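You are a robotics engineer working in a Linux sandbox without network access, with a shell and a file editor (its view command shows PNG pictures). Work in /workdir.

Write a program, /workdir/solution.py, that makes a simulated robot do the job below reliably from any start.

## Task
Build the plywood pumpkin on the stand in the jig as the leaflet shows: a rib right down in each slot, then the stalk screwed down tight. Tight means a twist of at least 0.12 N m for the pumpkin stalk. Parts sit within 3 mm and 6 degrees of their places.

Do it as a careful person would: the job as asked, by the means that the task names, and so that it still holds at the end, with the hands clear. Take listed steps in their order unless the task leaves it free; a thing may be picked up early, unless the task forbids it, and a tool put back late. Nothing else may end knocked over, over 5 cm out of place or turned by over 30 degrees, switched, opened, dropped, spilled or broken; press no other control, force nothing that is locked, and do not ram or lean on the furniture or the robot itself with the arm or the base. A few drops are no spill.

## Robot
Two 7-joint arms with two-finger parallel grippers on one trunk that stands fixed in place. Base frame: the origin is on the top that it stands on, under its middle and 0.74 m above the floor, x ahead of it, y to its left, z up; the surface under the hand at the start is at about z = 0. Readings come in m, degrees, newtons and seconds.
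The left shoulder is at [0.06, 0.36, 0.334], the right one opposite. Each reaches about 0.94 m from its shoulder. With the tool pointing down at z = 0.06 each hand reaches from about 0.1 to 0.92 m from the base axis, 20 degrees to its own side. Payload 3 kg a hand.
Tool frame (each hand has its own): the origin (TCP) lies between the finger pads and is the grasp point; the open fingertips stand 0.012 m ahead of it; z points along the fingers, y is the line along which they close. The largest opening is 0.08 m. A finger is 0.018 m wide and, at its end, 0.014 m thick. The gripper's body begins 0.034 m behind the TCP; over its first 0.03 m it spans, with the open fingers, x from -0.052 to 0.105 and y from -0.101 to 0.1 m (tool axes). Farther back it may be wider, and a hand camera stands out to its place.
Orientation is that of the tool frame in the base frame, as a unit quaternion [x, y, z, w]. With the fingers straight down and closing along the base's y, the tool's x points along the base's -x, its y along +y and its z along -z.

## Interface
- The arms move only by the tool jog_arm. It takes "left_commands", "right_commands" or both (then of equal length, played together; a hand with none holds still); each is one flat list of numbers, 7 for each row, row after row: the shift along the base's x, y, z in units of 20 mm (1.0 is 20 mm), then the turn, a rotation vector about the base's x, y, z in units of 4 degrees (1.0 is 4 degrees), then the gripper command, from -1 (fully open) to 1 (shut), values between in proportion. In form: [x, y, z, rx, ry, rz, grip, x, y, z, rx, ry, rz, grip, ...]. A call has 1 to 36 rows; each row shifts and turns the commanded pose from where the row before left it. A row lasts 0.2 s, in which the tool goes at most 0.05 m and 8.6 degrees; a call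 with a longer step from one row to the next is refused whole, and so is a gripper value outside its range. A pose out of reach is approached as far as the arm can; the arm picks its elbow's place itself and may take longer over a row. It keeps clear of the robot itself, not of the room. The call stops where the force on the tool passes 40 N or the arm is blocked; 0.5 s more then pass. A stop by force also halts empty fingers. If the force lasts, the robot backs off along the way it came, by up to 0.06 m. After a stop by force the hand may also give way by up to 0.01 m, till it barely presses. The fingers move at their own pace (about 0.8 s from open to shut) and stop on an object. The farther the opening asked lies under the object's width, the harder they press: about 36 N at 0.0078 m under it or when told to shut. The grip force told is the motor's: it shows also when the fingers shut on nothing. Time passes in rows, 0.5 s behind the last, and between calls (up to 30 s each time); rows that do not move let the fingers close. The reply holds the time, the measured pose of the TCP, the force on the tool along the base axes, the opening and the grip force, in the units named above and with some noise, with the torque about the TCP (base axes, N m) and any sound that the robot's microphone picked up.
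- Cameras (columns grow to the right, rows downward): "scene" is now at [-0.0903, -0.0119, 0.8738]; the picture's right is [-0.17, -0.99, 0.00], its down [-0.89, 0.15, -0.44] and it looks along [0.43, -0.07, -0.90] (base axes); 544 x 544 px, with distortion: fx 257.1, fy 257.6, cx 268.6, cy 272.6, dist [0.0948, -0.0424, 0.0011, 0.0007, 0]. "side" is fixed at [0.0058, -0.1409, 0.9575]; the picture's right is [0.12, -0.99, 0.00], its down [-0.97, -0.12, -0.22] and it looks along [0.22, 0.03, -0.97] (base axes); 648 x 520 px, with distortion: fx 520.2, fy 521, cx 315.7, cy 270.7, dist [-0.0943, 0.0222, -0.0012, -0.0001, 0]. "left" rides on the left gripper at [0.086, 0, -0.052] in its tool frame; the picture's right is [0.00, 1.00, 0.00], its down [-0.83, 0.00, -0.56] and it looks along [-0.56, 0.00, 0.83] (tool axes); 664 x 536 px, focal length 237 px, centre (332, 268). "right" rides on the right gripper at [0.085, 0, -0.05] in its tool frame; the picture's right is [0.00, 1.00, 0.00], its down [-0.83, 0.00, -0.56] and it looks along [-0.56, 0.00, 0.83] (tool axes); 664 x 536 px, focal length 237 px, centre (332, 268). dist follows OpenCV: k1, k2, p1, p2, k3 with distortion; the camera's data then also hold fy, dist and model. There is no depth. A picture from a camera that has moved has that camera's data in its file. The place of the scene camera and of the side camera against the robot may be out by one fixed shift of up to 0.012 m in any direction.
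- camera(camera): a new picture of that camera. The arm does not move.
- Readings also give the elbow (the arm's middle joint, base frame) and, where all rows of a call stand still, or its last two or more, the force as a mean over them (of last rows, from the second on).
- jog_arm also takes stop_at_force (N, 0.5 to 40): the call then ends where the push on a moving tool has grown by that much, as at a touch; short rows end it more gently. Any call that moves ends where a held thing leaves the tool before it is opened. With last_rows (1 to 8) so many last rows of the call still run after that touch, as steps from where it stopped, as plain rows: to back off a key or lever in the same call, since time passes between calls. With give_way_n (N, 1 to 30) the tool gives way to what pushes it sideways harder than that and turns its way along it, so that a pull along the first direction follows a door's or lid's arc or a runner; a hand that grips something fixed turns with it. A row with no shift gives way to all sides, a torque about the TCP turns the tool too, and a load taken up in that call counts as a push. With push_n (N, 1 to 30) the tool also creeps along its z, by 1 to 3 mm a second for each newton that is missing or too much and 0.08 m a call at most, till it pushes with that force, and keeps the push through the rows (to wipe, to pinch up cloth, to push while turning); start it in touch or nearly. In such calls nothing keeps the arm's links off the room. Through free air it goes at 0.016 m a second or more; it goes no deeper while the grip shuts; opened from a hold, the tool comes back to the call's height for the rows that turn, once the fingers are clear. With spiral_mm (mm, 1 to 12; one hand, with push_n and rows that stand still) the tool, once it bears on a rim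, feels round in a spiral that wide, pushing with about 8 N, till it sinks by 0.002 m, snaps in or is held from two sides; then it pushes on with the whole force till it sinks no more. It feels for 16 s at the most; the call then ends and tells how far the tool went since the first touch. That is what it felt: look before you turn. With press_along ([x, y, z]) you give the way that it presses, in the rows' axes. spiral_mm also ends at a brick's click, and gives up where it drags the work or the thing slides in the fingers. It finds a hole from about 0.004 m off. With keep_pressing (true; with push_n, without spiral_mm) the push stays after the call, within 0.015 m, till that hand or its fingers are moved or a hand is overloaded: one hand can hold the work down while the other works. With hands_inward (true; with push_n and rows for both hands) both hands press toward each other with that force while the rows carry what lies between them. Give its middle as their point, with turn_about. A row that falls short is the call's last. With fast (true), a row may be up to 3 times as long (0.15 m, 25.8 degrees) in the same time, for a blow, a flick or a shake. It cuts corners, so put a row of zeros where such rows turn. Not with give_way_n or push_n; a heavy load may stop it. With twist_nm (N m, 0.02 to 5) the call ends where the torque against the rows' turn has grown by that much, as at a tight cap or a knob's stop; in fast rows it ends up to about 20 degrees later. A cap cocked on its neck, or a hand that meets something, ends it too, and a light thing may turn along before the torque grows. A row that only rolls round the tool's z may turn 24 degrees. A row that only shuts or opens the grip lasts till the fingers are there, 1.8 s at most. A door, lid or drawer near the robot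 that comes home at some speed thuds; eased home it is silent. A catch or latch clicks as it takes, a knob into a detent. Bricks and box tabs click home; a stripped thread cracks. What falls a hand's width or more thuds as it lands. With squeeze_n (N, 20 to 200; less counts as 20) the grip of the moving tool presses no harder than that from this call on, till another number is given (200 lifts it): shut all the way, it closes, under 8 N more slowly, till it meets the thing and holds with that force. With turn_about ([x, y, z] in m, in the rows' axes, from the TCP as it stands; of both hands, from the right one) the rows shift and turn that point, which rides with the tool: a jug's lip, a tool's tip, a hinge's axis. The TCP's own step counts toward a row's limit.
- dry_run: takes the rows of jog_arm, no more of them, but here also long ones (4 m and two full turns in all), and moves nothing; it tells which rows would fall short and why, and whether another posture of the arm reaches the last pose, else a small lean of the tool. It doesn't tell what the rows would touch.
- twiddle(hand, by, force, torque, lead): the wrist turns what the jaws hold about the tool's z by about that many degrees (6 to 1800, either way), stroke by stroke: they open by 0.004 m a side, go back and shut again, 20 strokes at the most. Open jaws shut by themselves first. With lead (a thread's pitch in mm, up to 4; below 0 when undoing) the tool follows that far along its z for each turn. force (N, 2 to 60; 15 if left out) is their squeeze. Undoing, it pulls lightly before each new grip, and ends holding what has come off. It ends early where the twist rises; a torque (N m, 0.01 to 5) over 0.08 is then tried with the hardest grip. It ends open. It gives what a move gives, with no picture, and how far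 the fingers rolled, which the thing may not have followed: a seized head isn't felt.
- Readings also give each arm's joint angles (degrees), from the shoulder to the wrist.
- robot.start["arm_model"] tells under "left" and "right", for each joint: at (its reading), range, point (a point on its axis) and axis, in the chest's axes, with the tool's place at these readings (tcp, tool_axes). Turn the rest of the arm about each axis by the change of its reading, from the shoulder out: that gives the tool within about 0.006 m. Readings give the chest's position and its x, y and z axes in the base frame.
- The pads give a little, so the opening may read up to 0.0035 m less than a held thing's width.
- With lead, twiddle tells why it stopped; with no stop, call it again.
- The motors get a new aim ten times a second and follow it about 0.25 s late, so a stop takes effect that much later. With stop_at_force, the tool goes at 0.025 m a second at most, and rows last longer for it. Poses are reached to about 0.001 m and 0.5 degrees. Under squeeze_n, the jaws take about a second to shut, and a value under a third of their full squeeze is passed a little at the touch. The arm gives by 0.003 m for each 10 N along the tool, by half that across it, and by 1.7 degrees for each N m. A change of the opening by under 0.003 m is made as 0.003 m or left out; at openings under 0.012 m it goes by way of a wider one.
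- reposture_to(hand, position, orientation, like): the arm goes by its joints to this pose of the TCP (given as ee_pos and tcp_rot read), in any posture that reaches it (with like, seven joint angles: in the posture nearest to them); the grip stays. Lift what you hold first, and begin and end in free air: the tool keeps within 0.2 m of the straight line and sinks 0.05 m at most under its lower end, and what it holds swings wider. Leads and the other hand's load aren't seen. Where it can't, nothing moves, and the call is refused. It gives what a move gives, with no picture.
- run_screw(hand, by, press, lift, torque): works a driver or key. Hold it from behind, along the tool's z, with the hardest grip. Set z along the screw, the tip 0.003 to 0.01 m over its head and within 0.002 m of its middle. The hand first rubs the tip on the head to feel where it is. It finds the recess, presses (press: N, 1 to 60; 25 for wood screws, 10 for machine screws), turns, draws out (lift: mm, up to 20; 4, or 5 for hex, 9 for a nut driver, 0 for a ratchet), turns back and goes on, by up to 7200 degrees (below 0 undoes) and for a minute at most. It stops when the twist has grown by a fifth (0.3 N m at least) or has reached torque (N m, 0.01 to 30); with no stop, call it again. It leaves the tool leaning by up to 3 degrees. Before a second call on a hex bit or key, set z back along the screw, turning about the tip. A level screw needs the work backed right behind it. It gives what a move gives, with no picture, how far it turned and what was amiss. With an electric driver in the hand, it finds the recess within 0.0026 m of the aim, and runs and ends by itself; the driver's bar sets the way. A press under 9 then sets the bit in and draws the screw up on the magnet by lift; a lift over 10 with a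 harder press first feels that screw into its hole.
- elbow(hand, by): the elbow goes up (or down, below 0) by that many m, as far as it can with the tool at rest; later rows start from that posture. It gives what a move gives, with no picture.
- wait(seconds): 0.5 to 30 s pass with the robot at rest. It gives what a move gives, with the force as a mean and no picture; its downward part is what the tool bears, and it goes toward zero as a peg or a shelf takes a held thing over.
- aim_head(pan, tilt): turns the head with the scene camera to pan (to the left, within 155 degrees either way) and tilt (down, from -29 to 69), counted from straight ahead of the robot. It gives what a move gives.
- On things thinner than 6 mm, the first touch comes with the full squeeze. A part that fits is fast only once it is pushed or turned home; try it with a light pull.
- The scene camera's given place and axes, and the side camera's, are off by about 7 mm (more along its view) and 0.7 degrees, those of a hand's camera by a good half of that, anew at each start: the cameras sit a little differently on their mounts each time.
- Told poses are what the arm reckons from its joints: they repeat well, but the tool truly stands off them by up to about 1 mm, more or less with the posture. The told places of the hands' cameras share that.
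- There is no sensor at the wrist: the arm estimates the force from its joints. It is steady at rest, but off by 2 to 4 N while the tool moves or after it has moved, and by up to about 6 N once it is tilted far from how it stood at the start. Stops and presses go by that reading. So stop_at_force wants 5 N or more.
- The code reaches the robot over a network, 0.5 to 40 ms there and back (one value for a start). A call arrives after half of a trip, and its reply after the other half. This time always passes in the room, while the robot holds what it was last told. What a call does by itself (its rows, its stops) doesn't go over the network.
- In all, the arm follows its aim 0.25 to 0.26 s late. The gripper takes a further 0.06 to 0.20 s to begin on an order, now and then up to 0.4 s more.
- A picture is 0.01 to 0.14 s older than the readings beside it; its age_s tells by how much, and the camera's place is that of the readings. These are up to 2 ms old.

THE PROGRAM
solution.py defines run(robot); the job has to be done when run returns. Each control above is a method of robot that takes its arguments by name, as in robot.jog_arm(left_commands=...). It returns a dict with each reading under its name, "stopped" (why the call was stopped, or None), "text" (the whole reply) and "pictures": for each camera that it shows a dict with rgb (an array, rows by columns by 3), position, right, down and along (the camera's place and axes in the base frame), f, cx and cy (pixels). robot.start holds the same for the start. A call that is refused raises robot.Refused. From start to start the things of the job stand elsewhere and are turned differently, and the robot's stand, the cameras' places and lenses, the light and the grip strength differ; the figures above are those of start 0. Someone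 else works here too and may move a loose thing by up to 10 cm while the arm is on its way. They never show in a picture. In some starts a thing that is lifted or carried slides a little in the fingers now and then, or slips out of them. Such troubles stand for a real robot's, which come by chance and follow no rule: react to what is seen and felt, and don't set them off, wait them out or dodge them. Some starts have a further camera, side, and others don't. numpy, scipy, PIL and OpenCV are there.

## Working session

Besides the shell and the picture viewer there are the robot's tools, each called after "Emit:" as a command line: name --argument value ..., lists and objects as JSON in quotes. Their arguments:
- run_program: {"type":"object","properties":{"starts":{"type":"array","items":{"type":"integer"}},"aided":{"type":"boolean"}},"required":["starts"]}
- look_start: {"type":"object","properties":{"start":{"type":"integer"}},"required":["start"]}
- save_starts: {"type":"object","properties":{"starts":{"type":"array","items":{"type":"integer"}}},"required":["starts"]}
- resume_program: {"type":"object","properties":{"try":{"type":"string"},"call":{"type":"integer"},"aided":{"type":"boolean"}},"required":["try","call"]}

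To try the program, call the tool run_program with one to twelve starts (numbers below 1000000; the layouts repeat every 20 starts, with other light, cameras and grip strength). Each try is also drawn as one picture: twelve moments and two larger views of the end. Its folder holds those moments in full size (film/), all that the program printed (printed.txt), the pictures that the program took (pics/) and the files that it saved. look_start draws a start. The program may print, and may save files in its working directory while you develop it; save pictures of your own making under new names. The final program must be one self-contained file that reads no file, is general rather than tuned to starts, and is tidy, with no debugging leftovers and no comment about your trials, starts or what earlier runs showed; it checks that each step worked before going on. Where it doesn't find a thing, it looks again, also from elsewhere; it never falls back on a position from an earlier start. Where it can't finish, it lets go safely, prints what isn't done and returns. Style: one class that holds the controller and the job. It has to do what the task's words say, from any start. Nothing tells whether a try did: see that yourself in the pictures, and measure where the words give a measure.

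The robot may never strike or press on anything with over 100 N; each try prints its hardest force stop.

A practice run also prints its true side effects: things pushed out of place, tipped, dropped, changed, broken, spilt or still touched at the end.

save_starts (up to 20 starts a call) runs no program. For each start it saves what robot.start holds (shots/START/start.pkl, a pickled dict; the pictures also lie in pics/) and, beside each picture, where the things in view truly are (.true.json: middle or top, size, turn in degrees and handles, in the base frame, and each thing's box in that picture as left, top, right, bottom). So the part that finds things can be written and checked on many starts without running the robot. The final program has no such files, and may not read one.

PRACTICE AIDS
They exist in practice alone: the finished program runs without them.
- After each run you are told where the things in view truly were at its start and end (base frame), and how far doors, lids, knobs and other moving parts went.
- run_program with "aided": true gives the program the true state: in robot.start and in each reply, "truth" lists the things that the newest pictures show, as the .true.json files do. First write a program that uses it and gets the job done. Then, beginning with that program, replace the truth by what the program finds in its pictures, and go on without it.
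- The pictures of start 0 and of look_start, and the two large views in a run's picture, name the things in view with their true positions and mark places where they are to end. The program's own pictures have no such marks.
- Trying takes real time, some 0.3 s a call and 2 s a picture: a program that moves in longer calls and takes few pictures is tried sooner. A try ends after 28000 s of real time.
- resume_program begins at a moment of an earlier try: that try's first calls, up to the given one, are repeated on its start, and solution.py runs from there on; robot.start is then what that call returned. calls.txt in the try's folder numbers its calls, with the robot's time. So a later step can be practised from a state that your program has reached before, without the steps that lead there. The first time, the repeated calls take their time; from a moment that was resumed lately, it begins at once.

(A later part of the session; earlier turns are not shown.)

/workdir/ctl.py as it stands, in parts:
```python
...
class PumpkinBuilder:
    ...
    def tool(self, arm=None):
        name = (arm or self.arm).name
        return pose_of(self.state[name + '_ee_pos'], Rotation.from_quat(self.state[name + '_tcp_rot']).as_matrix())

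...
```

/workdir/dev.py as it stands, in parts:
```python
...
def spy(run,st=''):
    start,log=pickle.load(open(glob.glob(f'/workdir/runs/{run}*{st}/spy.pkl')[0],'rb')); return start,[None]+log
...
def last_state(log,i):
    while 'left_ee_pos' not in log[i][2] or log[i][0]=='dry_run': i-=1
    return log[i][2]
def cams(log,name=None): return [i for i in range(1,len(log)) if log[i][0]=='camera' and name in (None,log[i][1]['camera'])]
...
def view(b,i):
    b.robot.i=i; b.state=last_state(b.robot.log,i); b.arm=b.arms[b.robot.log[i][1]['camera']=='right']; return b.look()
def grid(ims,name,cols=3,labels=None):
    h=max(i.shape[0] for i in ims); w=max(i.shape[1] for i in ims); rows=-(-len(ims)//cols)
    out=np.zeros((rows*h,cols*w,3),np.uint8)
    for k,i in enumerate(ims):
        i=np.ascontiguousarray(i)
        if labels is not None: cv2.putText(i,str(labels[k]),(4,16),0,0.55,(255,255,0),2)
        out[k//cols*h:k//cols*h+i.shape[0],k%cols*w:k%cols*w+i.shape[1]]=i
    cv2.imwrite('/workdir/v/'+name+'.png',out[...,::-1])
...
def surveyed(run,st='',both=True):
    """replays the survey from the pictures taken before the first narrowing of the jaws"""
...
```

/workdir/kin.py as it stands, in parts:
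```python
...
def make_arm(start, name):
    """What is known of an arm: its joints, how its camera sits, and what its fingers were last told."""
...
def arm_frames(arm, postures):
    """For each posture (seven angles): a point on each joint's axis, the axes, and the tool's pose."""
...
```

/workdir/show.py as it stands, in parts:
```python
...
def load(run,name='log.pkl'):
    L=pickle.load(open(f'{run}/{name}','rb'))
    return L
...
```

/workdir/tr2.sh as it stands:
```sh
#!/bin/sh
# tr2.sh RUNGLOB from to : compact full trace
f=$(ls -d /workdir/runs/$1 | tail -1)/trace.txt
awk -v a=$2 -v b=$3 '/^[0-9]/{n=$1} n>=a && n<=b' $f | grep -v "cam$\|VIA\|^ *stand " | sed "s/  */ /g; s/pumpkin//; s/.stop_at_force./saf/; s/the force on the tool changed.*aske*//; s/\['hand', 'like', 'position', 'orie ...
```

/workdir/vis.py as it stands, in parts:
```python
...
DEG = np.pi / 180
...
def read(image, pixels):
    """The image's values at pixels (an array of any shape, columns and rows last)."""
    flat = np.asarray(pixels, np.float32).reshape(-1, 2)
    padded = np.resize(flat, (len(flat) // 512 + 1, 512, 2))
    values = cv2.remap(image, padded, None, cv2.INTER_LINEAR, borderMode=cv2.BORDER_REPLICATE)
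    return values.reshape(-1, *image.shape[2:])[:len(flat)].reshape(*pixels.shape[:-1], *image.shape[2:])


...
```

```bash
cd /workdir && ./tr2.sh 017_start33 85 260 | head -120
```

```text
87 repr [378.9 60.8 196.7] w801 F[1.3, -3.2, 0.0]  
89 jogr [379. 60.7 156. ] w241 F[0.7, -0.9, 0.4] | rib [ 9 -1 89] z[0.009, 0.125] y90.0 t0
 plan right 20.0 hold [ 59. 0. 101.] [180. 0. 180.] 0.024 lean 0 [50.2, 12.3, 2.5, 131.5, -0.9, 36.5, -36.7]
 pre [-0.5 -0.1 -0.1] [ 0.2 -0.1 0.1] 0.85
91 jogr [379. 60.8 156.4] w241 F[0.7, -0.8, 0.2] | rib [10 -1 89] z[0.009, 0.125] y90.0 t0
92 jogr [379.5 59.8 105.4] w241 F[1.6, -0.2, 0.8] [saf] | rib [ 9 -1 38] z[0.009, 0.125] y90.0 t0
93 jogr [379.8 60. 101.1] w241 F[1.2, -0.4, 0.8] [saf] | rib [ 9 0 34] z[0.009, 0.125] y90.0 t0
94 jogr [379.8 60. 101.1] w08 F[1.1, -0.4, 0.9] | rib [ 9 0 34] z[0.009, 0.125] y90.0 t0
 grip [-0.2 -0.1 0.2] [ 0.1 0.2 -0.1] 0.9 0.89
96 jogr [378.8 59.7 145.9] w08 F[1.7, -1.3, -1.7] | rib [10 0 34] z[0.054, 0.17] y90.0 t0
 held [([[-0.0, -0.3, -0.0], [-0.0, 0.1, -0.0]], 0.89, 0.89), ([[0.1, -0.3, -0.5], [0.4, 0.0, -0.5]], 0.88, 0.89)]
 carry 1
99 jogr [ 366. -104.6 146.1] w08 F[0.9, 1.1, 0.2] | rib [ 9 0 34] z[0.054, 0.17] y30.0 t0
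 held [([[-0.0, 0.1, -0.0], [-0.0, -0.0, -0.0]], 0.91, 0.8), ([[0.5, 0.1, -0.4], [0.3, -0.1, -0.5]], 0.92, 0.8)]
101 jogr [ 364.9 -104.8 112.5] w08 F[2.1, -0.9, 0.1] [saf] ['row 19 : '] | rib [ 9 0 33] z[0.021, 0.137] y30.0 t0
 gap 11.1 [[0.2, 0.3], [-0.1, 0.5]]
102 jogr [ 370.6 -105.1 101. ] w08 F[-1.0, 0.4, -0.2] [SP] ['the right tool went since the first touch: [0.0056, -0.0007,', 'row 1 : it sank and bears
 SPIRAL gap -0.5
103 jogr [ 370.8 -105.4 100.9] w24 F[1.0, -1.1, -1.4] | rib [13 0 34] z[0.009, 0.125] y30.0 t0
104 jogr [ 370.4 -106.3 156.1] w24 F[1.6, -1.8, -1.0] | rib [13 1 89] z[0.009, 0.125] y30.0 t0
 check 30 [ 0.2 -0.1 0.3] 0.91 60
108 jogr [ 369.9 -106.7 197.7] w24 F[1.8, -2.0, -0.9] 
109 repr [313.9 60.9 197.1] w24 F[1.0, -1.7, -0.2]  
111 jogr [314.2 60.1 155.7] w24 F[1.4, -1.7, -0.5] | rib [ 9 -1 89] z[0.009, 0.125] y90.0 t0
 plan right 14.5 hold [ 59. 0. 101.] [180. 0. 180.] 0.024 lean 0 [58.1, 7.3, 0.7, 139.1, -0.2, 33.7, -31.1]
 pre [-0.2 -0. 0.1] [0.2 0.1 0. ] 0.9
113 jogr [314.1 60. 156. ] w24 F[1.5, -1.5, -0.5] | rib [ 9 -1 89] z[0.009, 0.125] y90.0 t0
114 jogr [313.9 60.6 106.1] w24 F[0.8, 0.5, -0.8] [saf] | rib [10 -1 39] z[0.009, 0.125] y90.0 t0
115 jogr [314.1 60.6 101.1] w24 F[1.6, -0.4, 0.2] [saf] | rib [10 -1 34] z[0.009, 0.125] y90.0 t0
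116 jogr [314.3 60.6 101.2] w08 F[2.1, -1.0, -0.3] | rib [10 -1 34] z[0.009, 0.125] y90.0 t0
 grip [-0.4 -0.3 -0.1] [-0.2 0.1 0.1] 0.91 0.89
118 jogr [314.1 59.9 145.3] w08 F[1.5, -1.1, -1.2] | rib [10 0 34] z[0.054, 0.169] y90.0 t0
 held [([[-0.0, 0.2, -0.0], [-0.0, -0.0, -0.0]], 0.9, 0.89), ([[-0.2, 0.2, -0.1], [-0.0, -0.0, -0.0]], 0.9, 0.89)]
 carry 1
121 jogr [315.1 -76.8 146.7] w08 F[0.4, -0.9, 0.1] | rib [10 0 34] z[0.055, 0.171] y90.0 t0
 held [([[-0.0, 0.2, -0.0], [-0.0, 0.0, -0.0]], 0.88, 0.8), ([[0.5, 0.2, -0.3], [0.2, 0.0, -0.3]], 0.86, 0.8)]
123 jogr [315.9 -75.7 101.1] w08 F[1.6, -1.2, -0.1] [saf] ['row 25 : '] | rib [10 0 34] z[0.009, 0.125] y90.0 t0
 gap -0.8 [[0.4, -0.5], [0.6, -0.7]]
124 jogr [315.9 -75.7 101. ] w24 F[1.5, -1.3, -0.3] | rib [10 0 34] z[0.009, 0.125] y90.0 t0
125 jogr [315.5 -76.6 155.6] w24 F[1.8, 0.8, -0.3] | rib [10 -1 89] z[0.009, 0.125] y90.0 t0
 check 90 [0.3 0.1 0.4] 0.91 60
129 jogr [315.5 -76.4 198. ] w24 F[2.7, -0.3, 0.1] 
130 repr [249.1 60.1 196.9] w24 F[1.8, -2.1, 0.8]  
132 jogr [248.8 60.6 156.8] w24 F[2.0, -1.0, 0.9] 
 plan right 22.4 hold [ 59. 0. 101.] [180. 0. 180.] 0.024 lean 0 [55.5, 3.2, 10.2, 144.6, -1.2, 32.5, -23.3]
 pre [-0.2 -0. 0. ] [ 0.2 0.1 -0. ] 0.92
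134 jogr [248.8 60.5 156.8] w24 F[2.1, -0.9, 0.8] 
135 jogr [249.9 60.9 105.8] w24 F[-0.3, 0.0, 0.2] [saf] | rib [10 0 39] z[0.009, 0.125] y90.0 t0
136 jogr [248.3 59.7 101.3] w24 F[1.4, -0.8, 1.0] [saf] | rib [ 9 -2 34] z[0.009, 0.125] y90.0 t0
137 jogr [249.2 59.8 101.3] w08 F[2.2, -0.6, 0.9] | rib [ 9 -1 34] z[0.009, 0.125] y90.0 t0
 grip [-0.4 -0.1 -0.1] [-0.2 -0. 0.1] 0.91 0.78
139 jogr [248.5 60.1 146.7] w08 F[2.1, -1.4, -2.3] | rib [ 9 -1 34] z[0.055, 0.171] y90.0 t0
 held [([[-0.0, 0.2, -0.0], [-0.0, -0.1, -0.0]], 0.91, 0.89), ([[0.1, 0.2, -0.6], [0.3, -0.1, -0.5]], 0.91, 0.89)]
 carry 1
142 jogr [ 265. -106.5 146.2] w08 F[1.9, -0.6, -0.6] | rib [ 9 0 34] z[0.054, 0.17] y150.0 t1
 held [([[0.0, 0.2, -0.0], [-0.0, 0.0, -0.0]], 0.91, 0.8), ([[0.8, 0.2, -0.2], [0.3, 0.0, -0.4]], 0.9, 0.8)]
144 jogr [ 265.2 -106.1 101.5] w08 F[1.4, -0.1, 0.7] [saf] ['row 25 : '] | rib [10 0 34] z[0.009, 0.126] y150.0 t1
 gap -0.1 [[0.0, -0.4], [-0.4, -0.7]]
145 jogr [ 265.2 -106.1 101.4] w24 F[1.2, -0.1, 0.7] | rib [ 9 1 34] z[0.009, 0.125] y150.0 t0
146 jogr [ 265.3 -106.5 156.7] w24 F[0.1, 0.5, -0.9] 
 check 150 [0.3 0. 0.5] 0.89 62
148 jogr [ 295.5 -106.3 197.1] w24 F[-0.6, -1.0, 0.4] 
149 repr [ 386.8 -360.2 764.5] w24 F[1.2, -0.7, 0.2]  
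152 repl [ 379.5 -329.8 196.5] w801 F[-0.8, -0.6, 0.2]  
154 jogl [ 380. -329.3 155.7] w241 F[-0.5, -0.3, 0.2] | rib [ 8 0 89] z[0.009, 0.125] y-90.0 t0
 plan left 20.8 hold [ 59. 0. 101.] [180. 0. 180.] 0.024 lean 0 [53.1, 51.7, 18.4, 67.9, -16.2, 62.8, -17.6]
 pre [0.3 0. 0.1] [-0.1 -0. -0.1] 0.91
156 jogl [ 380. -329.4 155.8] w241 F[-0.5, -0.2, 0.1] | rib [ 8 0 89] z[0.009, 0.125] y-90.0 t0
157 jogl [ 379.9 -330.2 105.3] w241 F[-0.3, -1.4, 1.6] [saf] | rib [ 9 0 38] z[0.009, 0.125] y-90.0 t0
158 jogl [ 379.3 -330.1 100.2] w241 F[-0.9, -1.7, 0.4] [saf] | rib [ 9 1 33] z[0.009, 0.125] y-90.0 t0
159 jogl [ 379.4 -330.1 100.2] w08 F[-0.8, -1.6, 0.7] | rib [ 9 0 33] z[0.009, 0.125] y-90.0 t0
 grip [-0.2 -0.7 0.3] [-0. 0.1 0.3] 0.85 0.89
161 jogl [ 379.1 -329.8 145. ] w08 F[-0.7, -1.5, -0.6] | rib [ 9 0 33] z[0.054, 0.17] y-90.0 t0
 held [([[-0.0, -0.1, 0.0], [-0.0, 0.0, 0.0]], 0.87, 0.89), ([[-0.8, -0.1, 0.8], [-0.6, 0.1, 0.8]], 0.86, 0.89)]
 carry 1
164 jogl [ 365.4 -164.7 145.8] w08 F[0.5, -1.0, 0.5] | rib [ 9 0 33] z[0.055, 0.171] y-31.0 t0
 held [([[-0.0, -0.1, 0.0], [0.0, 0.0, 0.0]], 0.79, 0.8), ([[-1.1, -0.1, 0.6], [-0.6, 0.2, 0.7]], 0.87, 0.8)]
166 jogl [ 365.6 -165.7 112.9] w08 F[-1.3, -0.8, 1.0] [saf] ['row 20 : '] | rib [ 9 0 33] z[0.022, 0.138] y-30.0 t0
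 gap 12.7 [[-0.3, -0.9], [-0.2, -0.7]]
167 jogl [ 368.3 -159.4 109.6] w08 F[-2.9, -4.3, 7.4] [SP] ['the left tool went since the first touch: [0.0023, 0.0061, -'] | rib [14 0 31] z[0.016, 0
 SPIRAL gap 9.6
168 jogl [ 368.6 -157. 121.1] w08 F[-0.8, -1.3, -0.5] | rib [14 0 31] z[0.028, 0.153] y-26.0 t8
 held [([[-0.0, 0.3, 0.0], [-0.0, 0.2, 0.0]], 0.52, 0.0), ([[-0.3, 0.0, 0.8], [0.1, 0.2, 0.9]], 0.56, 0.2)]
 BACKOFF
170 jogl [ 368.9 -157. 150.8] w08 F[-0.3, 0.6, 0.2] [saf] | rib [14 0 31] z[0.057, 0.182] y-26.0 t8
171 jogl [ 368.5 -156.8 230.4] w08 F[0.3, -0.4, -3.9] | rib [13 0 32] z[0.137, 0.261] y-26.0 t7
 held [([[-0.0, -0.1, 0.0], [-0.0, 0.2, 0.0]], 0.51, 0.33), ([[-1.1, 0.1, 1.6], [-0.5, 0.2, 1.8]], 0.63, 0.11)]
175 jogl [ 369.1 -156.9 306. ] w08 F[-0.1, -1.0, -3.2] | rib [13 0 31] z[0.213, 0.337] y-26.0 t7
176 repl [401.1 51.2 297.1] w08 F[-1.0, -0.2, 0.6]  ['heard: thud'] | rib [14 0 32] z[0.21, 0.327] y-3.0 t24
178 jogl [401.8 51.9 197.2] w08 F[-1.4, 0.4, 1.7] | rib [14 0 32] z[0.11, 0.226] y-3.0 t24
182 repr [401.5 -86.9 303. ] w24 F[1.0, 0.7, -1.3]  
185 repr [ 387.4 -360.4 764.1] w24 F[2.2, -0.4, -0.7]  
 SHOWN (array([60.5, -0.1, 99.9]), '[-12.7 1.3 8.1] [ 0.7 6.6 -0.1]', 0.89)
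 own view [ 0. -0.8 0.6] [-0.6 0.1 -0.3] 0.76 0.77
 LAYDOWN
188 jogl [400.6 52.1 267.5] w08 F[-1.3, 0.5, -0.2] | rib [13 0 31] z[0.18, 0.297] y-3.0 t24
189 repl [140.6 131.7 254.4] w08 F[2.9, -1.2, -0.8]  | rib [13 0 31] z[0.18, 0.28] y-124.0 t40
191 jogl [141.1 132.1 84.4] w08 F[1.9, -0.4, 0.9] | rib [13 0 32] z[0.011, 0.11] y-124.0 t41
 put down [125.9 223.8 -0.4] [ -40.3 5.1 -124.5] lean 40 18.4
192 jogl [140.8 132.3 69.7] w08 F[2.5, -0.5, 0.4] [saf] ['row 10 : '] | rib [13 0 31] z[-0.004, 0.096] y-124.0 t41
193 jogl [140.8 132.3 69.6] w44 F[2.7, -0.7, -0.4] 
194 jogl [171.5 114.5 111.4] w44 F[2.0, 0.4, -1.1] 
197 jogl [170.9 114.5 231.4] w44 F[2.5, -0.6, -1.4] 
198 repl [221.8 58. 329.7] w44 F[-0.5, -1.1, -0.3]  
203 repl [255.1 116.1 329.7] w44 F[-0.4, -1.8, -0.5]  
208 repl [255.5 184.2 330. ] w44 F[-0.6, -1.4, 0.1]  
213 repl [242.4 215.2 330.5] w44 F[0.2, -1.5, 0.8]  
 check 330 [0.2 0.4 0.8] 0.21 269
 check 270 [-0. 0.3 -2.1] 0.2 92
 check 210 [-0.1 0.1 -0. ] 0.16 317
 spot [ 0.405 -0.026 0.075] None
218 repl [362.2 -68.9 209.3] w44 F[-0.4, -1.0, 1.0]  
223 repl [446.5 -68.4 209.6] w44 F[-0.3, -1.1, 0.7]  
228 repl [404.9 34.2 210. ] w44 F[-0.4, -1.5, 0.9]  
 spot [0.164 0.141 0.022] ('[147.4 229. 3.9] [ -89.9 -0.6 -132.1]', 0.78)
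231 repl [386. 360.1 764. ] w44 F[0.3, -0.6, 0.6]  
234 repr [191.6 86.8 210.6] w24 F[2.5, -1.0, 0.1]  
239 repr [221.2 138.5 210.1] w24 F[0.7, -0.9, -0.6]  
244 repr [191.4 190.3 210. ] w24 F[0.9, -0.8, -1.0]  
 FOUND [147.9 228.7 4.5] [ -90. 0.2 -132.7] [0.161 0.138 0.004] 0.78 0.99
```

```bash
cd /workdir; cat > t30.py <<'EOF'
exec(open('/workdir/dev.py').read())
import glob
D=[]
for f in sorted(glob.glob('/workdir/runs/01[467]_*/spy.pkl')):
    start,log=pickle.load(open(f,'rb')); arms={n:make_arm(start,n) for n in('left','right')}
    prev=start; hist={'left':None,'right':None}
    for i,(n,k,r) in enumerate(log):
        if n in('dry_run','camera'): continue
        h=k.get('hand') or ('left' if 'left_commands' in k else 'right')
        if n=='jog_arm' and not r['stopped'] and 'reach' not in r['text'] and not set(k)&{'push_n','spiral_mm'}:
            rows=np.array(k[h+'_commands']).reshape(-1,7); d=rows[:,:3].sum(0)*20
            R=Rotation.identity()
            for w in rows: R=Rotation.from_rotvec(w[3:6]*4*DEG)*R
            e=(np.array(r[h+'_ee_pos'])-prev[h+'_ee_pos'])*1000-d
            er=(Rotation.from_quat(r[h+'_tcp_rot'])*Rotation.from_quat(prev[h+'_tcp_rot']).inv()*R.inv()).as_rotvec()/DEG
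            q0,q1=np.array(prev[h+'_joint angles']),np.array(r[h+'_joint angles'])
            p,a,T=arm_frames(arms[h],q1[None]); J=np.c_[np.cross(a[0],T[0,:3,3]-p[0])*1000*DEG,a[0]].T
            rec=Record(f=f[14:26],i=i+1,h=h,d=d,e=e,er=er,dq=q1-q0,J=J,prev=hist[h],saf='stop_at_force' in k,n=len(rows),last=rows[-1,:6],w=r[h+'_gripper_width'],dw=r[h+'_gripper_width']-prev[h+'_gripper_width'],z=r[h+'_ee_pos'][2])
            if np.abs(rows[:,:6]).sum()>0: D.append(rec); hist[h]=rec
        elif n!='jog_arm' or True: hist[h]=None
        prev=r
pickle.dump(D,open('/workdir/armerr.pkl','wb'))
L=np.array([np.linalg.norm(x.d) for x in D]); E=np.array([x.e for x in D]); ER=np.array([x.er for x in D])
for lo,hi in((0,2),(2,7),(7,20),(20,60),(60,500)):
    m=(L>lo)&(L<=hi)&(np.abs(E).max(1)<4); print(lo,hi,m.sum(),E[m].std(0).round(2),ER[m].std(0).round(2), np.abs(E[m,:2]).max(0).round(1))
P=[x for x in D if x.prev is not None and np.abs(x.e).max()<4 and np.abs(x.prev.e).max()<4]
A=np.array([x.e for x in P]);B=np.array([x.prev.e for x in P])
print(len(P),[round(np.corrcoef(A[:,j],B[:,j])[0,1],2) for j in range(3)])
# friction model
for mode in('own','diff'):
  for sc in (0.1,0.3,1.0):
    s=lambda x: np.tanh(x.dq/sc)
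    X=np.vstack([x.J*(s(x)-(s(x.prev) if mode=='diff' else 0)) for x in P]); Y=np.concatenate([np.r_[x.e,x.er] for x in P]); W=np.tile([1,1,1,2.5,2.5,2.5],len(P))
    b=np.linalg.lstsq(X*W[:,None],Y*W,rcond=None)[0]; print(mode,sc,b.round(3),Y.reshape(-1,6).std(0).round(2),(Y-X@b).reshape(-1,6).std(0).round(2))
EOF
python t30.py
```

```text
0 2 14 [0.29 0.39 0.27] [0.19 0.2  0.19] [0.8 1.1]
2 7 95 [0.42 0.38 0.4 ] [0.18 0.19 0.18] [1. 1.]
7 20 21 [0.63 0.64 1.36] [0.21 0.18 0.19] [2.4 2.4]
20 60 475 [0.46 0.44 0.51] [0.13 0.12 0.13] [3.3 1.7]
60 500 176 [0.47 0.46 0.52] [0.16 0.15 0.16] [1.4 1.6]
517 [-0.35, -0.29, -0.29]
own 0.1 [0.003 0.008 0.003 0.011 0.033 0.03  0.036] [0.43 0.41 0.46 0.15 0.14 0.15] [0.42 0.4  0.45 0.15 0.14 0.15]
own 0.3 [0.003 0.007 0.003 0.011 0.035 0.032 0.036] [0.43 0.41 0.46 0.15 0.14 0.15] [0.42 0.41 0.45 0.15 0.14 0.15]
own 1.0 [0.002 0.007 0.002 0.012 0.033 0.033 0.025] [0.43 0.41 0.46 0.15 0.14 0.15] [0.42 0.41 0.45 0.15 0.14 0.15]
diff 0.1 [0.003 0.003 0.003 0.005 0.026 0.024 0.031] [0.43 0.41 0.46 0.15 0.14 0.15] [0.42 0.4  0.45 0.15 0.14 0.15]
diff 0.3 [0.004 0.002 0.004 0.005 0.028 0.026 0.031] [0.43 0.41 0.46 0.15 0.14 0.15] [0.42 0.4  0.45 0.15 0.14 0.15]
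diff 1.0 [0.004 0.001 0.003 0.005 0.026 0.025 0.025] [0.43 0.41 0.46 0.15 0.14 0.15] [0.42 0.4  0.46 0.15 0.14 0.15]
```

```bash
cd /workdir && cp solution.py keep/sol_017.py && cat > solution.py <<'EOF'
import numpy as np, pickle
def run(robot):
    log=[]; P=[np.array(robot.start['left_ee_pos'])]
    def go(tag,rows,**k):
        r=robot.jog_arm(left_commands=[float(v) for row in rows for v in (*(np.array(row)/20),0,0,0,-1)],**k)
        p=np.array(r['left_ee_pos']); e=(p-P[-1])*1000-np.sum(rows,0); P.append(p); log.append((tag,rows,k,r)); return e
    def series(tag,moves,**k):
        E=np.array([go(tag,m,**k) for m in moves]); C=E.cumsum(0)
        print(tag,'std',E.std(0).round(2),'cum x',' '.join(f'{v:.1f}' for v in C[:,0]),'| y',' '.join(f'{v:.1f}' for v in C[:,1]))
    go('to',[[-30,-25,-10]]*5)
    series('down3',[[[0,0,-3]]]*14)
    series('down.5',[[[0,0,-0.5]]]*14)
    series('x.3',[[[0.3,0,0]]]*14)
    series('updown4',[[[0,0,4*(-1)**i]] for i in range(14)])
    series('slow down 4',[[[0,0,-0.5]]*8]*10)
    series('settle down 3',[[[0,0,-3]]+[[0,0,0]]*5]*10)
    series('saf down 3',[[[0,0,-1.5]]*2]*10,stop_at_force=6)
    series('zero',[[[0,0,0]]]*6)
    series('y.05',[[[0,0.05,0]]]*14)
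    series('updown30',[[[0,0,15*(-1)**i]]*2 for i in range(14)])
    pickle.dump(log,open('log.pkl','wb'))
EOF
```

```text
(no output)
```

Emit:
run_program --starts '[0]' --aided true

```text
start 0: the program ran to its end; ended at 119 s after 121 calls; force stops 2, the hardest at 40 N; side effects: pk base is still touched; picture: runs/018_start0/film.png
truly, at the start (base frame, m): pumpkin rib middle [0.3, 0.051, 0.067], turned 90.0 degrees; pumpkin rib middle [0.365, 0.051, 0.067], turned 90.0 degrees; pumpkin rib middle [0.43, 0.051, 0.067], turned 90.0 degrees; pumpkin rib middle [0.3, -0.321, 0.067], turned -90.0 degrees; pumpkin rib middle [0.365, -0.321, 0.067], turned -90.0 degrees; pumpkin rib middle [0.43, -0.321, 0.067], turned -90.0 degrees; pumpkin stalk middle [0.17, -0.247, 0.021], turned -78.0 degrees; pumpkin leaflet middle [0.59, -0.081, 0.133], turned -85.0 degrees; slotted oak stand middle [0.365, -0.135, 0.064], turned -90.0 degrees; bow-tie wedge middle [0.395, 0.2, 0.007], turned -20.0 degrees; bow-tie wedge middle [0.325, 0.2, 0.007], turned -120.0 degrees; grooved frame rail middle [0.36, 0.27, 0.011], turned 0.0 degrees; grooved frame rail middle [0.36, 0.34, 0.011], turned 0.0 degrees
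truly, at the end (base frame, m): pumpkin rib middle [0.3, 0.051, 0.067], turned 90.0 degrees; pumpkin rib middle [0.365, 0.051, 0.067], turned 90.0 degrees; pumpkin rib middle [0.43, 0.051, 0.067], turned 90.0 degrees; pumpkin rib middle [0.3, -0.321, 0.067], turned -90.0 degrees; pumpkin rib middle [0.365, -0.321, 0.067], turned -90.0 degrees; pumpkin rib middle [0.43, -0.321, 0.067], turned -90.0 degrees; pumpkin stalk middle [0.17, -0.247, 0.021], turned -78.0 degrees; slotted oak stand middle [0.365, -0.135, 0.064], turned -90.0 degrees; pumpkin leaflet middle [0.59, -0.081, 0.133], turned -85.0 degrees; bow-tie wedge middle [0.325, 0.2, 0.007], turned -120.0 degrees; bow-tie wedge middle [0.395, 0.2, 0.007], turned -20.0 degrees; grooved frame rail middle [0.36, 0.27, 0.011], turned 0.0 degrees
down3 std [0.17 0.48 0.53] cum x -0.2 -0.2 -0.3 0.0 -0.3 -0.2 -0.2 -0.1 -0.2 -0.1 0.1 0.0 0.2 0.0 | y 0.0 -0.4 -0.2 0.6 -0.4 0.1 0.0 -0.2 -0.3 -0.2 0.5 0.8 0.1 0.0
down.5 std [0.14 0.11 0.62] cum x -0.1 0.0 0.0 0.2 0.1 0.2 0.1 0.2 0.1 0.1 0.2 -0.1 0.0 0.2 | y 0.0 -0.2 -0.2 -0.1 -0.1 -0.1 -0.1 -0.2 -0.2 -0.1 -0.1 0.0 -0.1 0.2
x.3 std [0.42 0.33 0.2 ] cum x -0.2 -0.5 -0.1 -0.5 -0.8 -0.9 -0.2 -0.5 -0.8 0.1 -0.2 -0.5 -0.2 -0.7 | y -0.1 -0.1 -0.5 -0.5 -0.5 -0.7 -0.7 -0.7 -0.7 0.4 0.3 0.3 0.1 0.0
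updown4 std [0.31 0.2  0.45] cum x 0.8 0.1 0.4 0.7 0.7 0.7 0.7 0.7 0.8 0.7 0.7 0.7 1.0 0.9 | y -0.4 -0.2 0.0 -0.1 0.3 0.2 0.0 0.1 0.1 -0.1 0.0 -0.1 -0.3 -0.3
slow down 4 std [0.16 0.3  1.33] cum x -0.1 -0.1 0.0 -0.1 0.0 -0.1 -0.2 -0.3 0.1 0.3 | y 0.3 0.3 0.5 0.5 0.0 0.0 0.1 0.3 -0.4 -0.6
settle down 3 std [0.44 0.34 0.12] cum x -0.5 -0.5 -1.0 -1.4 -0.5 -0.1 -0.4 -0.3 0.1 0.3 | y -1.2 -1.7 -2.5 -2.5 -3.0 -3.4 -3.4 -3.6 -4.1 -4.6
saf down 3 std [0.28 0.35 0.13] cum x 0.0 0.2 -0.1 0.1 0.1 0.3 -0.4 -0.3 -0.3 0.0 | y -0.7 0.0 0.0 -0.2 0.1 -0.2 0.0 0.0 0.0 -0.1
zero std [0.04 0.   0.  ] cum x -0.1 -0.1 -0.1 -0.1 -0.1 -0.1 | y 0.0 0.0 0.0 0.0 0.0 0.0
y.05 std [0.05 0.32 0.04] cum x 0.0 0.1 0.0 0.0 0.0 0.0 0.1 0.0 0.0 0.0 0.0 0.0 0.0 0.0 | y -0.1 0.5 0.4 0.3 0.3 0.2 1.0 0.7 0.7 0.6 0.6 1.1 0.9 0.9
updown30 std [0.61 0.38 0.25] cum x -0.2 0.2 -0.1 0.5 -0.3 0.2 -0.4 0.3 -0.6 -0.1 -0.9 -0.3 0.2 -0.5 | y 0.2 0.2 0.4 0.6 0.7 1.1 0.1 0.7 0.7 0.5 0.1 0.2 0.2 0.6
```

```bash
cd /workdir && python - <<'EOF'
import pickle,numpy as np
np.set_printoptions(suppress=True,linewidth=200)
L=pickle.load(open('runs/018_start0/log.pkl','rb'))
for tag,rows,k,r in L:
    if tag in('down.5','x.3','y.05'): print(tag,np.round(np.array(r['left_ee_pos'])*1000,1),r['left_joint angles'],r['left_contact_force'][2] ,r['t'])
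print([ (i,l[0]) for i,l in enumerate(L) if l[3]['stopped']])
EOF
```

```text
down.5 [333.6 -94.3 170.3] [44.8, 11.3, 14.0, 131.0, -4.4, 38.2, 62.0] -0.6 12.6
down.5 [333.7 -94.5 169. ] [44.8, 11.4, 14.0, 131.0, -4.4, 38.0, 62.0] -0.9 13.4
down.5 [333.7 -94.5 169. ] [44.8, 11.4, 14.0, 131.0, -4.4, 38.0, 62.0] -0.8 14.1
down.5 [333.9 -94.4 168. ] [44.8, 11.5, 14.0, 131.0, -4.5, 37.9, 62.1] 0.5 14.8
down.5 [333.8 -94.4 168.1] [44.8, 11.5, 14.0, 131.0, -4.5, 37.9, 62.1] 0.4 15.6
down.5 [333.9 -94.4 166.9] [44.8, 11.6, 14.0, 131.0, -4.6, 37.7, 62.1] 0.7 16.3
down.5 [333.8 -94.4 166.9] [44.8, 11.6, 14.0, 131.0, -4.6, 37.8, 62.1] 0.7 17.0
down.5 [333.9 -94.5 165.9] [44.9, 11.8, 14.0, 131.1, -4.6, 37.6, 62.1] 0.6 17.7
down.5 [333.8 -94.5 166. ] [44.9, 11.8, 14.0, 131.1, -4.6, 37.6, 62.1] 0.7 18.5
down.5 [333.8 -94.4 164.9] [44.9, 11.9, 13.9, 131.1, -4.7, 37.5, 62.2] 0.1 19.2
down.5 [333.9 -94.4 165. ] [44.9, 11.9, 13.9, 131.1, -4.7, 37.5, 62.2] -0.1 19.9
down.5 [333.6 -94.3 163.9] [44.9, 12.0, 13.9, 131.1, -4.7, 37.3, 62.2] 0.0 20.6
down.5 [333.7 -94.4 164. ] [44.9, 12.0, 13.9, 131.1, -4.7, 37.3, 62.2] -0.1 21.4
down.5 [333.9 -94.1 162.7] [44.9, 12.1, 13.9, 131.1, -4.8, 37.2, 62.3] -0.4 22.1
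x.3 [334.  -94.2 162.9] [44.9, 12.1, 13.9, 131.1, -4.8, 37.2, 62.3] -0.5 22.8
x.3 [334.  -94.2 162.9] [44.9, 12.1, 13.9, 131.1, -4.8, 37.2, 62.3] -0.5 23.6
x.3 [334.7 -94.6 162.8] [44.8, 12.2, 13.9, 131.0, -4.8, 37.3, 62.2] -0.7 24.3
x.3 [334.6 -94.6 162.8] [44.8, 12.2, 13.9, 131.0, -4.8, 37.3, 62.2] -0.7 25.0
x.3 [334.6 -94.6 162.8] [44.8, 12.2, 13.9, 131.0, -4.8, 37.3, 62.2] -0.7 25.7
x.3 [334.8 -94.8 162.9] [44.8, 12.2, 13.9, 130.9, -4.8, 37.3, 62.2] -0.1 26.5
x.3 [335.8 -94.8 162.6] [44.8, 12.3, 13.8, 130.9, -4.8, 37.3, 62.1] -0.5 27.2
x.3 [335.8 -94.8 162.7] [44.8, 12.3, 13.8, 130.9, -4.8, 37.3, 62.1] -0.6 27.9
x.3 [335.8 -94.8 162.7] [44.8, 12.3, 13.8, 130.9, -4.8, 37.3, 62.1] -0.5 28.7
x.3 [337.  -93.7 162.8] [44.7, 12.3, 13.8, 130.9, -4.8, 37.3, 61.9] -0.6 29.4
x.3 [337.  -93.8 162.9] [44.7, 12.3, 13.8, 130.9, -4.8, 37.3, 61.9] -0.6 30.1
x.3 [337.  -93.8 162.8] [44.7, 12.3, 13.8, 130.9, -4.8, 37.3, 61.9] -0.5 30.8
x.3 [337.6 -94.  163.4] [44.7, 12.3, 13.8, 130.8, -4.8, 37.4, 61.9] -0.7 31.6
x.3 [337.4 -94.1 163.2] [44.7, 12.3, 13.8, 130.8, -4.8, 37.4, 61.9] -0.6 32.3
y.05 [338.8 -99.7 126.3] [43.1, 16.6, 14.7, 133.9, -4.8, 24.6, 59.9] 0.0 96.4
y.05 [338.9 -99.1 126.3] [43.1, 16.5, 14.7, 134.0, -4.8, 24.5, 59.8] -0.8 97.2
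y.05 [338.8 -99.2 126.3] [43.1, 16.5, 14.7, 134.0, -4.8, 24.6, 59.9] -0.6 97.9
y.05 [338.8 -99.2 126.3] [43.1, 16.5, 14.7, 134.0, -4.8, 24.6, 59.8] -0.5 98.6
y.05 [338.8 -99.2 126.3] [43.1, 16.5, 14.7, 134.0, -4.8, 24.6, 59.8] -0.6 99.4
y.05 [338.8 -99.2 126.3] [43.1, 16.5, 14.7, 134.0, -4.8, 24.6, 59.8] -0.8 100.1
y.05 [338.9 -98.3 126.4] [43.0, 16.5, 14.7, 134.1, -4.7, 24.5, 59.8] -0.7 100.8
y.05 [338.8 -98.6 126.3] [43.1, 16.5, 14.7, 134.1, -4.8, 24.5, 59.8] -0.6 101.5
y.05 [338.8 -98.6 126.3] [43.1, 16.5, 14.7, 134.1, -4.8, 24.5, 59.8] -0.7 102.3
y.05 [338.8 -98.6 126.3] [43.1, 16.5, 14.7, 134.1, -4.8, 24.5, 59.8] -0.6 103.0
y.05 [338.8 -98.6 126.3] [43.1, 16.5, 14.7, 134.1, -4.8, 24.5, 59.8] -0.7 103.7
y.05 [338.8 -98.  126.3] [43.0, 16.4, 14.7, 134.2, -4.7, 24.5, 59.7] -0.6 104.5
y.05 [338.8 -98.1 126.3] [43.0, 16.4, 14.7, 134.2, -4.8, 24.5, 59.8] -0.1 105.2
y.05 [338.8 -98.1 126.3] [43.0, 16.4, 14.7, 134.2, -4.7, 24.5, 59.8] -0.5 105.9
[(70, 'settle down 3'), (76, 'settle down 3'), (77, 'saf down 3'), (78, 'saf down 3'), (79, 'saf down 3'), (80, 'saf down 3'), (81, 'saf down 3'), (82, 'saf down 3'), (83, 'saf down 3'), (84, 'saf down 3'), (85, 'saf down 3'), (86, 'saf down 3')]
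```

```bash
cd /workdir; cat > t31.py <<'EOF'
exec(open('/workdir/dev.py').read())
b,L=surveyed('017','start28')
C=cams(L,'right'); print([c for c in C if c>136 and c<200])
ims=[]
for i in (142,156,165,175,184,187):
    v=view(b,i)
    s=last_state(L,i); t=min([t for t in L[i][2]['truth'] if 'rib' in t['name']],key=lambda t:np.linalg.norm(np.array(t['centre'])-v.tool[:3,3]))
    print(i,{k:t[k] for k in t if k not in('name','box')})
    ims.append(cv2.resize((255*(v.rgb[120:445,230:430]/255*1.5).clip(0,1)**0.8).astype(np.uint8),None,fx=1.5,fy=1.5))
grid(ims,'a',6)
EOF
python t31.py | cut -c1-330
```

```text
    survey 10 [ 3.5  0.7 -7.9] [-0.3  0.4 -0. ] [ 314.8 -135.1    0. ] [-0.   0.   0.1] [0.91, 0.95, 0.95, 0.93, 0.95, 0.97, 0.94] [  67.  -179.7   -0.3] [-0.1 -0.1 31.2] ('[ 445.9 -133.2    0.9] [-0.1 -0.   4.4]', 0.93) [0.59, 0.49]
[137, 139, 142, 146, 149, 156, 165, 168, 175, 184, 187, 195]
142 {'centre': [0.271, -0.11, 0.111], 'size': [0.076, 0.008, 0.116], 'yaw': 150.0, 'tilt': 0, 'foot_top_z': [0.053, 0.169]}
156 {'centre': [0.328, 0.135, 0.168], 'size': [0.076, 0.008, 0.116], 'yaw': 145.0, 'tilt': 23, 'foot_top_z': [0.112, 0.224]}
165 {'centre': [0.271, -0.109, 0.112], 'size': [0.076, 0.008, 0.116], 'yaw': 150.0, 'tilt': 2, 'foot_top_z': [0.053, 0.171]}
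175 {'centre': [0.326, 0.138, 0.166], 'size': [0.076, 0.008, 0.116], 'yaw': 145.0, 'tilt': 23, 'foot_top_z': [0.111, 0.222]}
184 {'centre': [0.272, -0.11, 0.113], 'size': [0.076, 0.008, 0.116], 'yaw': 150.0, 'tilt': 0, 'foot_top_z': [0.055, 0.17]}
187 {'centre': [0.363, -0.11, 0.198], 'size': [0.076, 0.008, 0.116], 'yaw': 150.0, 'tilt': 1, 'foot_top_z': [0.139, 0.256]}
```

View /workdir/v/a.png

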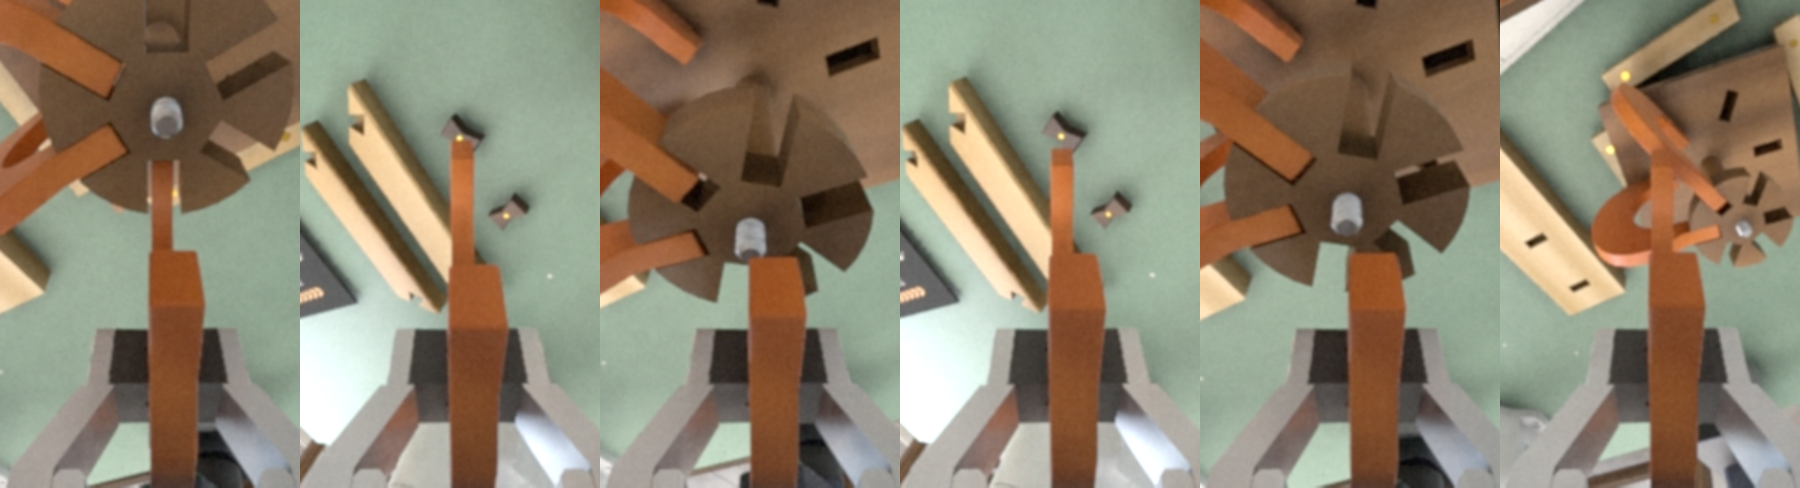

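```bash
cd /workdir && ./tr2.sh 017_start28 300 399 | awk '!/rep[lr]/ || c++<8' | head -48; echo ======; W=130 ./tr2.sh 017_start33 244 520 '^ |dry|thud|limit|left the' | grep -v "check\|held \[" | uniq | head -70
```

```text
300 jogr [ 360.7 -162.8 151.2] w081 F[1.2, -1.5, 1.2] | rib [ 3 0 40] z[0.053, 0.169] y-30.0 t0
 held [([[0.0, 0.1, 0.0], [0.0, -0.0, 0.0]], 0.62, 0.0), ([[1.1, 0.1, 0.3], [0.6, -0.0, 0.2]], 0.78, 0.89)]
302 jogr [ 360.9 -161.8 127.8] w081 F[-0.5, -1.9, 0.2] [saf] ['row 15 : '] | rib [ 5 0 40] z[0.028, 0.147] y-30.0 t3
 gap 20.2 [[-0.6, -1.1], [0.2, -0.9]]
303 jogr [ 362. -162.6 120.2] w081 F[2.6, -3.0, 7.9] [SP] ['the right tool went since the first touch: [0.0006, -0.0017,'] | rib [12 1 36] z[0.019, 0.
 SPIRAL gap 12.6
304 jogr [ 359.6 -162.3 129.5] w081 F[0.2, -0.3, 0.0] | rib [12 0 36] z[0.028, 0.159] y-27.0 t14
 held [([[-0.0, 0.8, -0.0], [-0.0, -0.1, -0.0]], 0.36, 0.44), ([[-0.7, 0.9, 0.3], [-0.2, 0.0, 0.5]], 0.33, 0.33)]
 BACKOFF
306 jogr [ 360. -162.5 159.7] w081 F[0.0, 1.1, -0.3] [saf] | rib [13 0 36] z[0.058, 0.189] y-28.0 t14
307 jogr [ 359.4 -162.5 238.3] w081 F[0.9, -0.2, -1.5] | rib [ 8 1 38] z[0.138, 0.262] y-27.0 t7
 held [([[-0.0, 0.3, 0.0], [0.0, -0.1, 0.0]], 0.54, 0.38), ([[-0.5, 0.4, 0.8], [0.3, -0.1, 1.0]], 0.67, 0.62)]
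 carry 2
310 jogr [ 361.6 -160.7 151.4] w081 F[1.1, 0.0, -0.4] | rib [ 8 0 39] z[0.051, 0.174] y-30.0 t6
 held [([[-0.0, 0.3, -0.1], [-0.0, 0.1, -0.1]], 0.45, 0.78), ([[0.3, 0.3, -0.2], [-0.2, 0.1, -0.4]], 0.47, 0.78)]
 BACKOFF
312 jogr [ 361.2 -161. 181.2] w081 F[0.9, 0.0, -2.0] [saf] | rib [ 9 0 39] z[0.081, 0.203] y-30.0 t5
313 jogr [ 361.9 -160.9 238.2] w081 F[-0.1, -0.4, -0.2] | rib [ 8 0 39] z[0.138, 0.26] y-30.0 t5
 held [([[-0.0, -0.4, -0.0], [0.0, 0.0, -0.0]], 0.54, 0.31), ([[-0.3, -0.4, -0.1], [0.2, 0.0, 0.0]], 0.52, 0.31)]
317 jogr [ 361.9 -160.8 305.5] w081 F[0.7, 0.0, -3.6] | rib [ 8 0 39] z[0.205, 0.327] y-30.0 t5
 refused reposture_to it found no way there; nothing moved
 refused reposture_to it found no way there; nothing moved
 refused reposture_to it found no way there; nothing moved
 refused reposture_to it found no way there; nothing moved
 refused reposture_to it found no way there; nothing moved
 refused reposture_to it found no way there; nothing moved
 refused reposture_to it found no way there; nothing moved
 refused reposture_to it found no way there; nothing moved
 refused reposture_to it found no way there; nothing moved
 refused reposture_to it found no way there; nothing moved
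 refused reposture_to it found no way there; nothing moved
 refused reposture_to it found no way there; nothing moved
 LAYDOWN
 refused reposture_to it found no way there; nothing moved
 refused reposture_to it found no way there; nothing moved
 refused reposture_to it found no way there; nothing moved
 refused reposture_to it found no way there; nothing moved
 refused reposture_to it found no way there; nothing moved
 refused reposture_to it found no way there; nothing moved
 refused reposture_to it found no way there; nothing moved
 refused reposture_to it found no way there; nothing moved
 refused reposture_to it found no way there; nothing moved
 refused reposture_to it found no way there; nothing moved
 refused reposture_to it found no way there; nothing moved
 refused reposture_to it found no way there; nothing moved
 refused reposture_to it found no way there; nothing moved
 refused reposture_to it found no way there; nothing moved
 refused reposture_to it found no way there; nothing moved
======
 FOUND [147.9 228.7 4.5] [ -90. 0.2 -132.7] [0.161 0.138 0.004] 0.78 0.99
 loose plans 142 [26.4 27.1 27.9 28.1]
254 dry no 2, 3 (row 1: the arm would meet the other arm; short by 0.047 m and 0.0 degrees; another posture of the arm reaches the
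256 dry no ; no clear posture reaches the last pose from here; it does with the tool turned by [0.0, 14.0, -4.0] degrees about the
258 dry no ; no clear posture reaches the last pose from here; it does with the tool turned by [7.0, 13.0, -2.0] degrees about the
 plan right 30.5 hold [66. -9. 42.5] [ 90. 60. 180.] 0.044 lean 0 [34.1, 32.8, 43.7, 130.7, -44.6, 32.1, -174.8]
 pre ('[-0. -0.8 -0.4] [-0.7 -0.4 -0.3]', 0.88)
 edge held None
 LAYDOWN
 put down [163.6 68.3 4. ] [-90. 0. 59.9] lean 0 0.8
 spot [ 0.406 -0.028 0.075] None
 spot [0.136 0.15 0.02 ] ('[170.2 69.3 4.1] [-90. -0.7 64.5]', 0.75)
 FOUND [169.3 68.6 2.1] [-89.3 -0.4 64.2] [0.131 0.151 0.003] 0.75 0.99
 loose plans 120 [18. 18.8 19.5 20. ]
 plan right 18.0 hold [72. -9. 57.5] [ 90. 78. 180.] 0.044 lean 1 [34.1, 33.1, 42.2, 129.4, -42.5, 31.6, -32.7]
 pre ('[ 1. -3.1 -1.8] [-0.9 -0.5 0.7]', 0.87)
 edge held ('[ 2.2 1. -2.7] [ 0.2 -1.7 0.3]', 0.77)
 edge held None
 LAYDOWN
 NOSWING [ 16. -3. 28. 142. 81. 32. -108.] [ 50. 40. 0. 80. 0. 60. -130.]
 put down [600.7 144.1 4. ] [-90. -0. 103.6] lean 1 0.6
 NOSWING [ 33. 42. 23. 80. -17. 61. -121.] [ 51. 6. 0. 112. -0. 63. 6.]
 NOSWING [ 33. 42. 23. 80. -17. 61. -121.] [ 31. 6. 20. 112. -2. 63. 7.]
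 NOSWING [ 33. 42. 23. 80. -17. 61. -121.] [ 12. 7. 40. 112. -5. 63. 9.]
 NOSWING [ 33. 42. 23. 80. -17. 61. -121.] [ 40. 17. 0. 96. -0. 67. -65.]
 NOSWING [ 33. 42. 23. 80. -17. 61. -121.] [ 22. 18. 20. 96. -7. 67. -61.]
 NOSWING [ 33. 42. 23. 80. -17. 61. -121.] [ 6. 21. 40. 96. -15. 68. -56.]
 NOSWING [ 33. 42. 23. 80. -17. 61. -121.] [ 71. 48. -25. 50. 18. 85. 112.]
 NOSWING [ 33. 42. 23. 80. -17. 61. -121.] [ 83. 56. -55. 48. 43. 91. 105.]
 NOSWING [ 33. 42. 23. 80. -17. 61. -121.] [60. 21. 0. 91. -0. 69. 75.]
 NOSWING [ 33. 42. 23. 80. -17. 61. -121.] [43. 22. 20. 91. -8. 69. 79.]
 NOSWING [ 33. 42. 23. 80. -17. 61. -121.] [ 27. 26. 40. 90. -17. 70. 85.]
 spot [ 0.406 -0.025 0.082] None
 spot [0.5 0.175 0.014] ('[600.5 143.8 3. ] [-89.5 0.1 103.4]', 0.85)
 FOUND [600.9 144. 2.6] [-89.4 -0.5 103.3] [0.519 0.184 0.004] 0.79 0.99
 loose plans 12 [33. 33. 34. 34.]
 plan right 33.0 hold [68. -9. 99.] [ 90. -58. 180.] 0.044 lean 1 [50.3, 45.5, 1.7, 90.6, -0.6, 44.1, 6.7]
 pre ('[-0.2 -0.2 0.5] [-0.1 -0.2 0.3]', 0.86)
 edge held ('[ 0.9 -1. -0.3] [-0.7 0.2 0.3]', 0.87)
 LAYDOWN
 put down [ 42.9 164.8 4. ] [-90. -0. -62.1] lean 1 0.9
 spot [ 0.406 -0.028 0.075] None
 spot [0.141 0.146 0.019] ('[ 40.9 163.3 4.5] [-90.1 -0.1 -61.1]', 0.78)
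 FOUND [ 41.2 162.9 4.1] [-90. -0.5 -61. ] [0.131 0.147 0.005] 0.78 0.99
 loose plans 95 [32.6 32.7 32.8 33. ]
 plan right 32.6 hold [74. -9. 72.] [-90. -90. 0.] 0.044 lean 0 [62.7, 22.1, 16.2, 136.1, -16.1, 23.6, -116.5]
 pre ('[0.4 0. 0.5] [0.2 0.2 0.5]', 0.78)
 edge held ('[-0.1 0.7 0.9] [-0.1 0.3 -0.2]', 0.87)
 LAYDOWN
 NOSWING [ 55. 3. 26. 136. -3. 41. -126.] [51. 39. 0. 82. 0. 59. 51.]
 NOSWING [ 55. 3. 26. 136. -3. 41. -126.] [ 36. 40. 20. 81. -15. 60. 58.]
 NOSWING [ 55. 3. 26. 136. -3. 41. -126.] [ 22. 46. 40. 80. -31. 64. 66.]
 NOSWING [ 55. 3. 26. 136. -3. 41. -126.] [51. 39. 0. 82. 0. 59. 51.]
 NOSWING [ 55. 3. 26. 136. -3. 41. -126.] [ 36. 40. 20. 81. -15. 60. 58.]
 NOSWING [ 55. 3. 26. 136. -3. 41. -126.] [ 22. 46. 40. 80. -31. 64. 66.]
 NOSWING [ 55. 3. 26. 136. -3. 41. -126.] [51. 39. 0. 82. 0. 59. 51.]
 NOSWING [ 55. 3. 26. 136. -3. 41. -126.] [ 36. 40. 20. 81. -15. 60. 58.]
 NOSWING [ 55. 3. 26. 136. -3. 41. -126.] [ 22. 46. 40. 80. -31. 64. 66.]
 NOSWING [ 55. 3. 26. 136. -3. 41. -126.] [51. 39. 0. 82. 0. 59. 51.]
 NOSWING [ 55. 3. 26. 136. -3. 41. -126.] [ 36. 40. 20. 81. -15. 60. 58.]
 NOSWING [ 55. 3. 26. 136. -3. 41. -126.] [ 22. 46. 40. 80. -31. 64. 66.]
 NOSWING [ 55. 3. 26. 136. -3. 41. -126.] [ 33. 39. 20. 84. -15. 59. -184.]
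```

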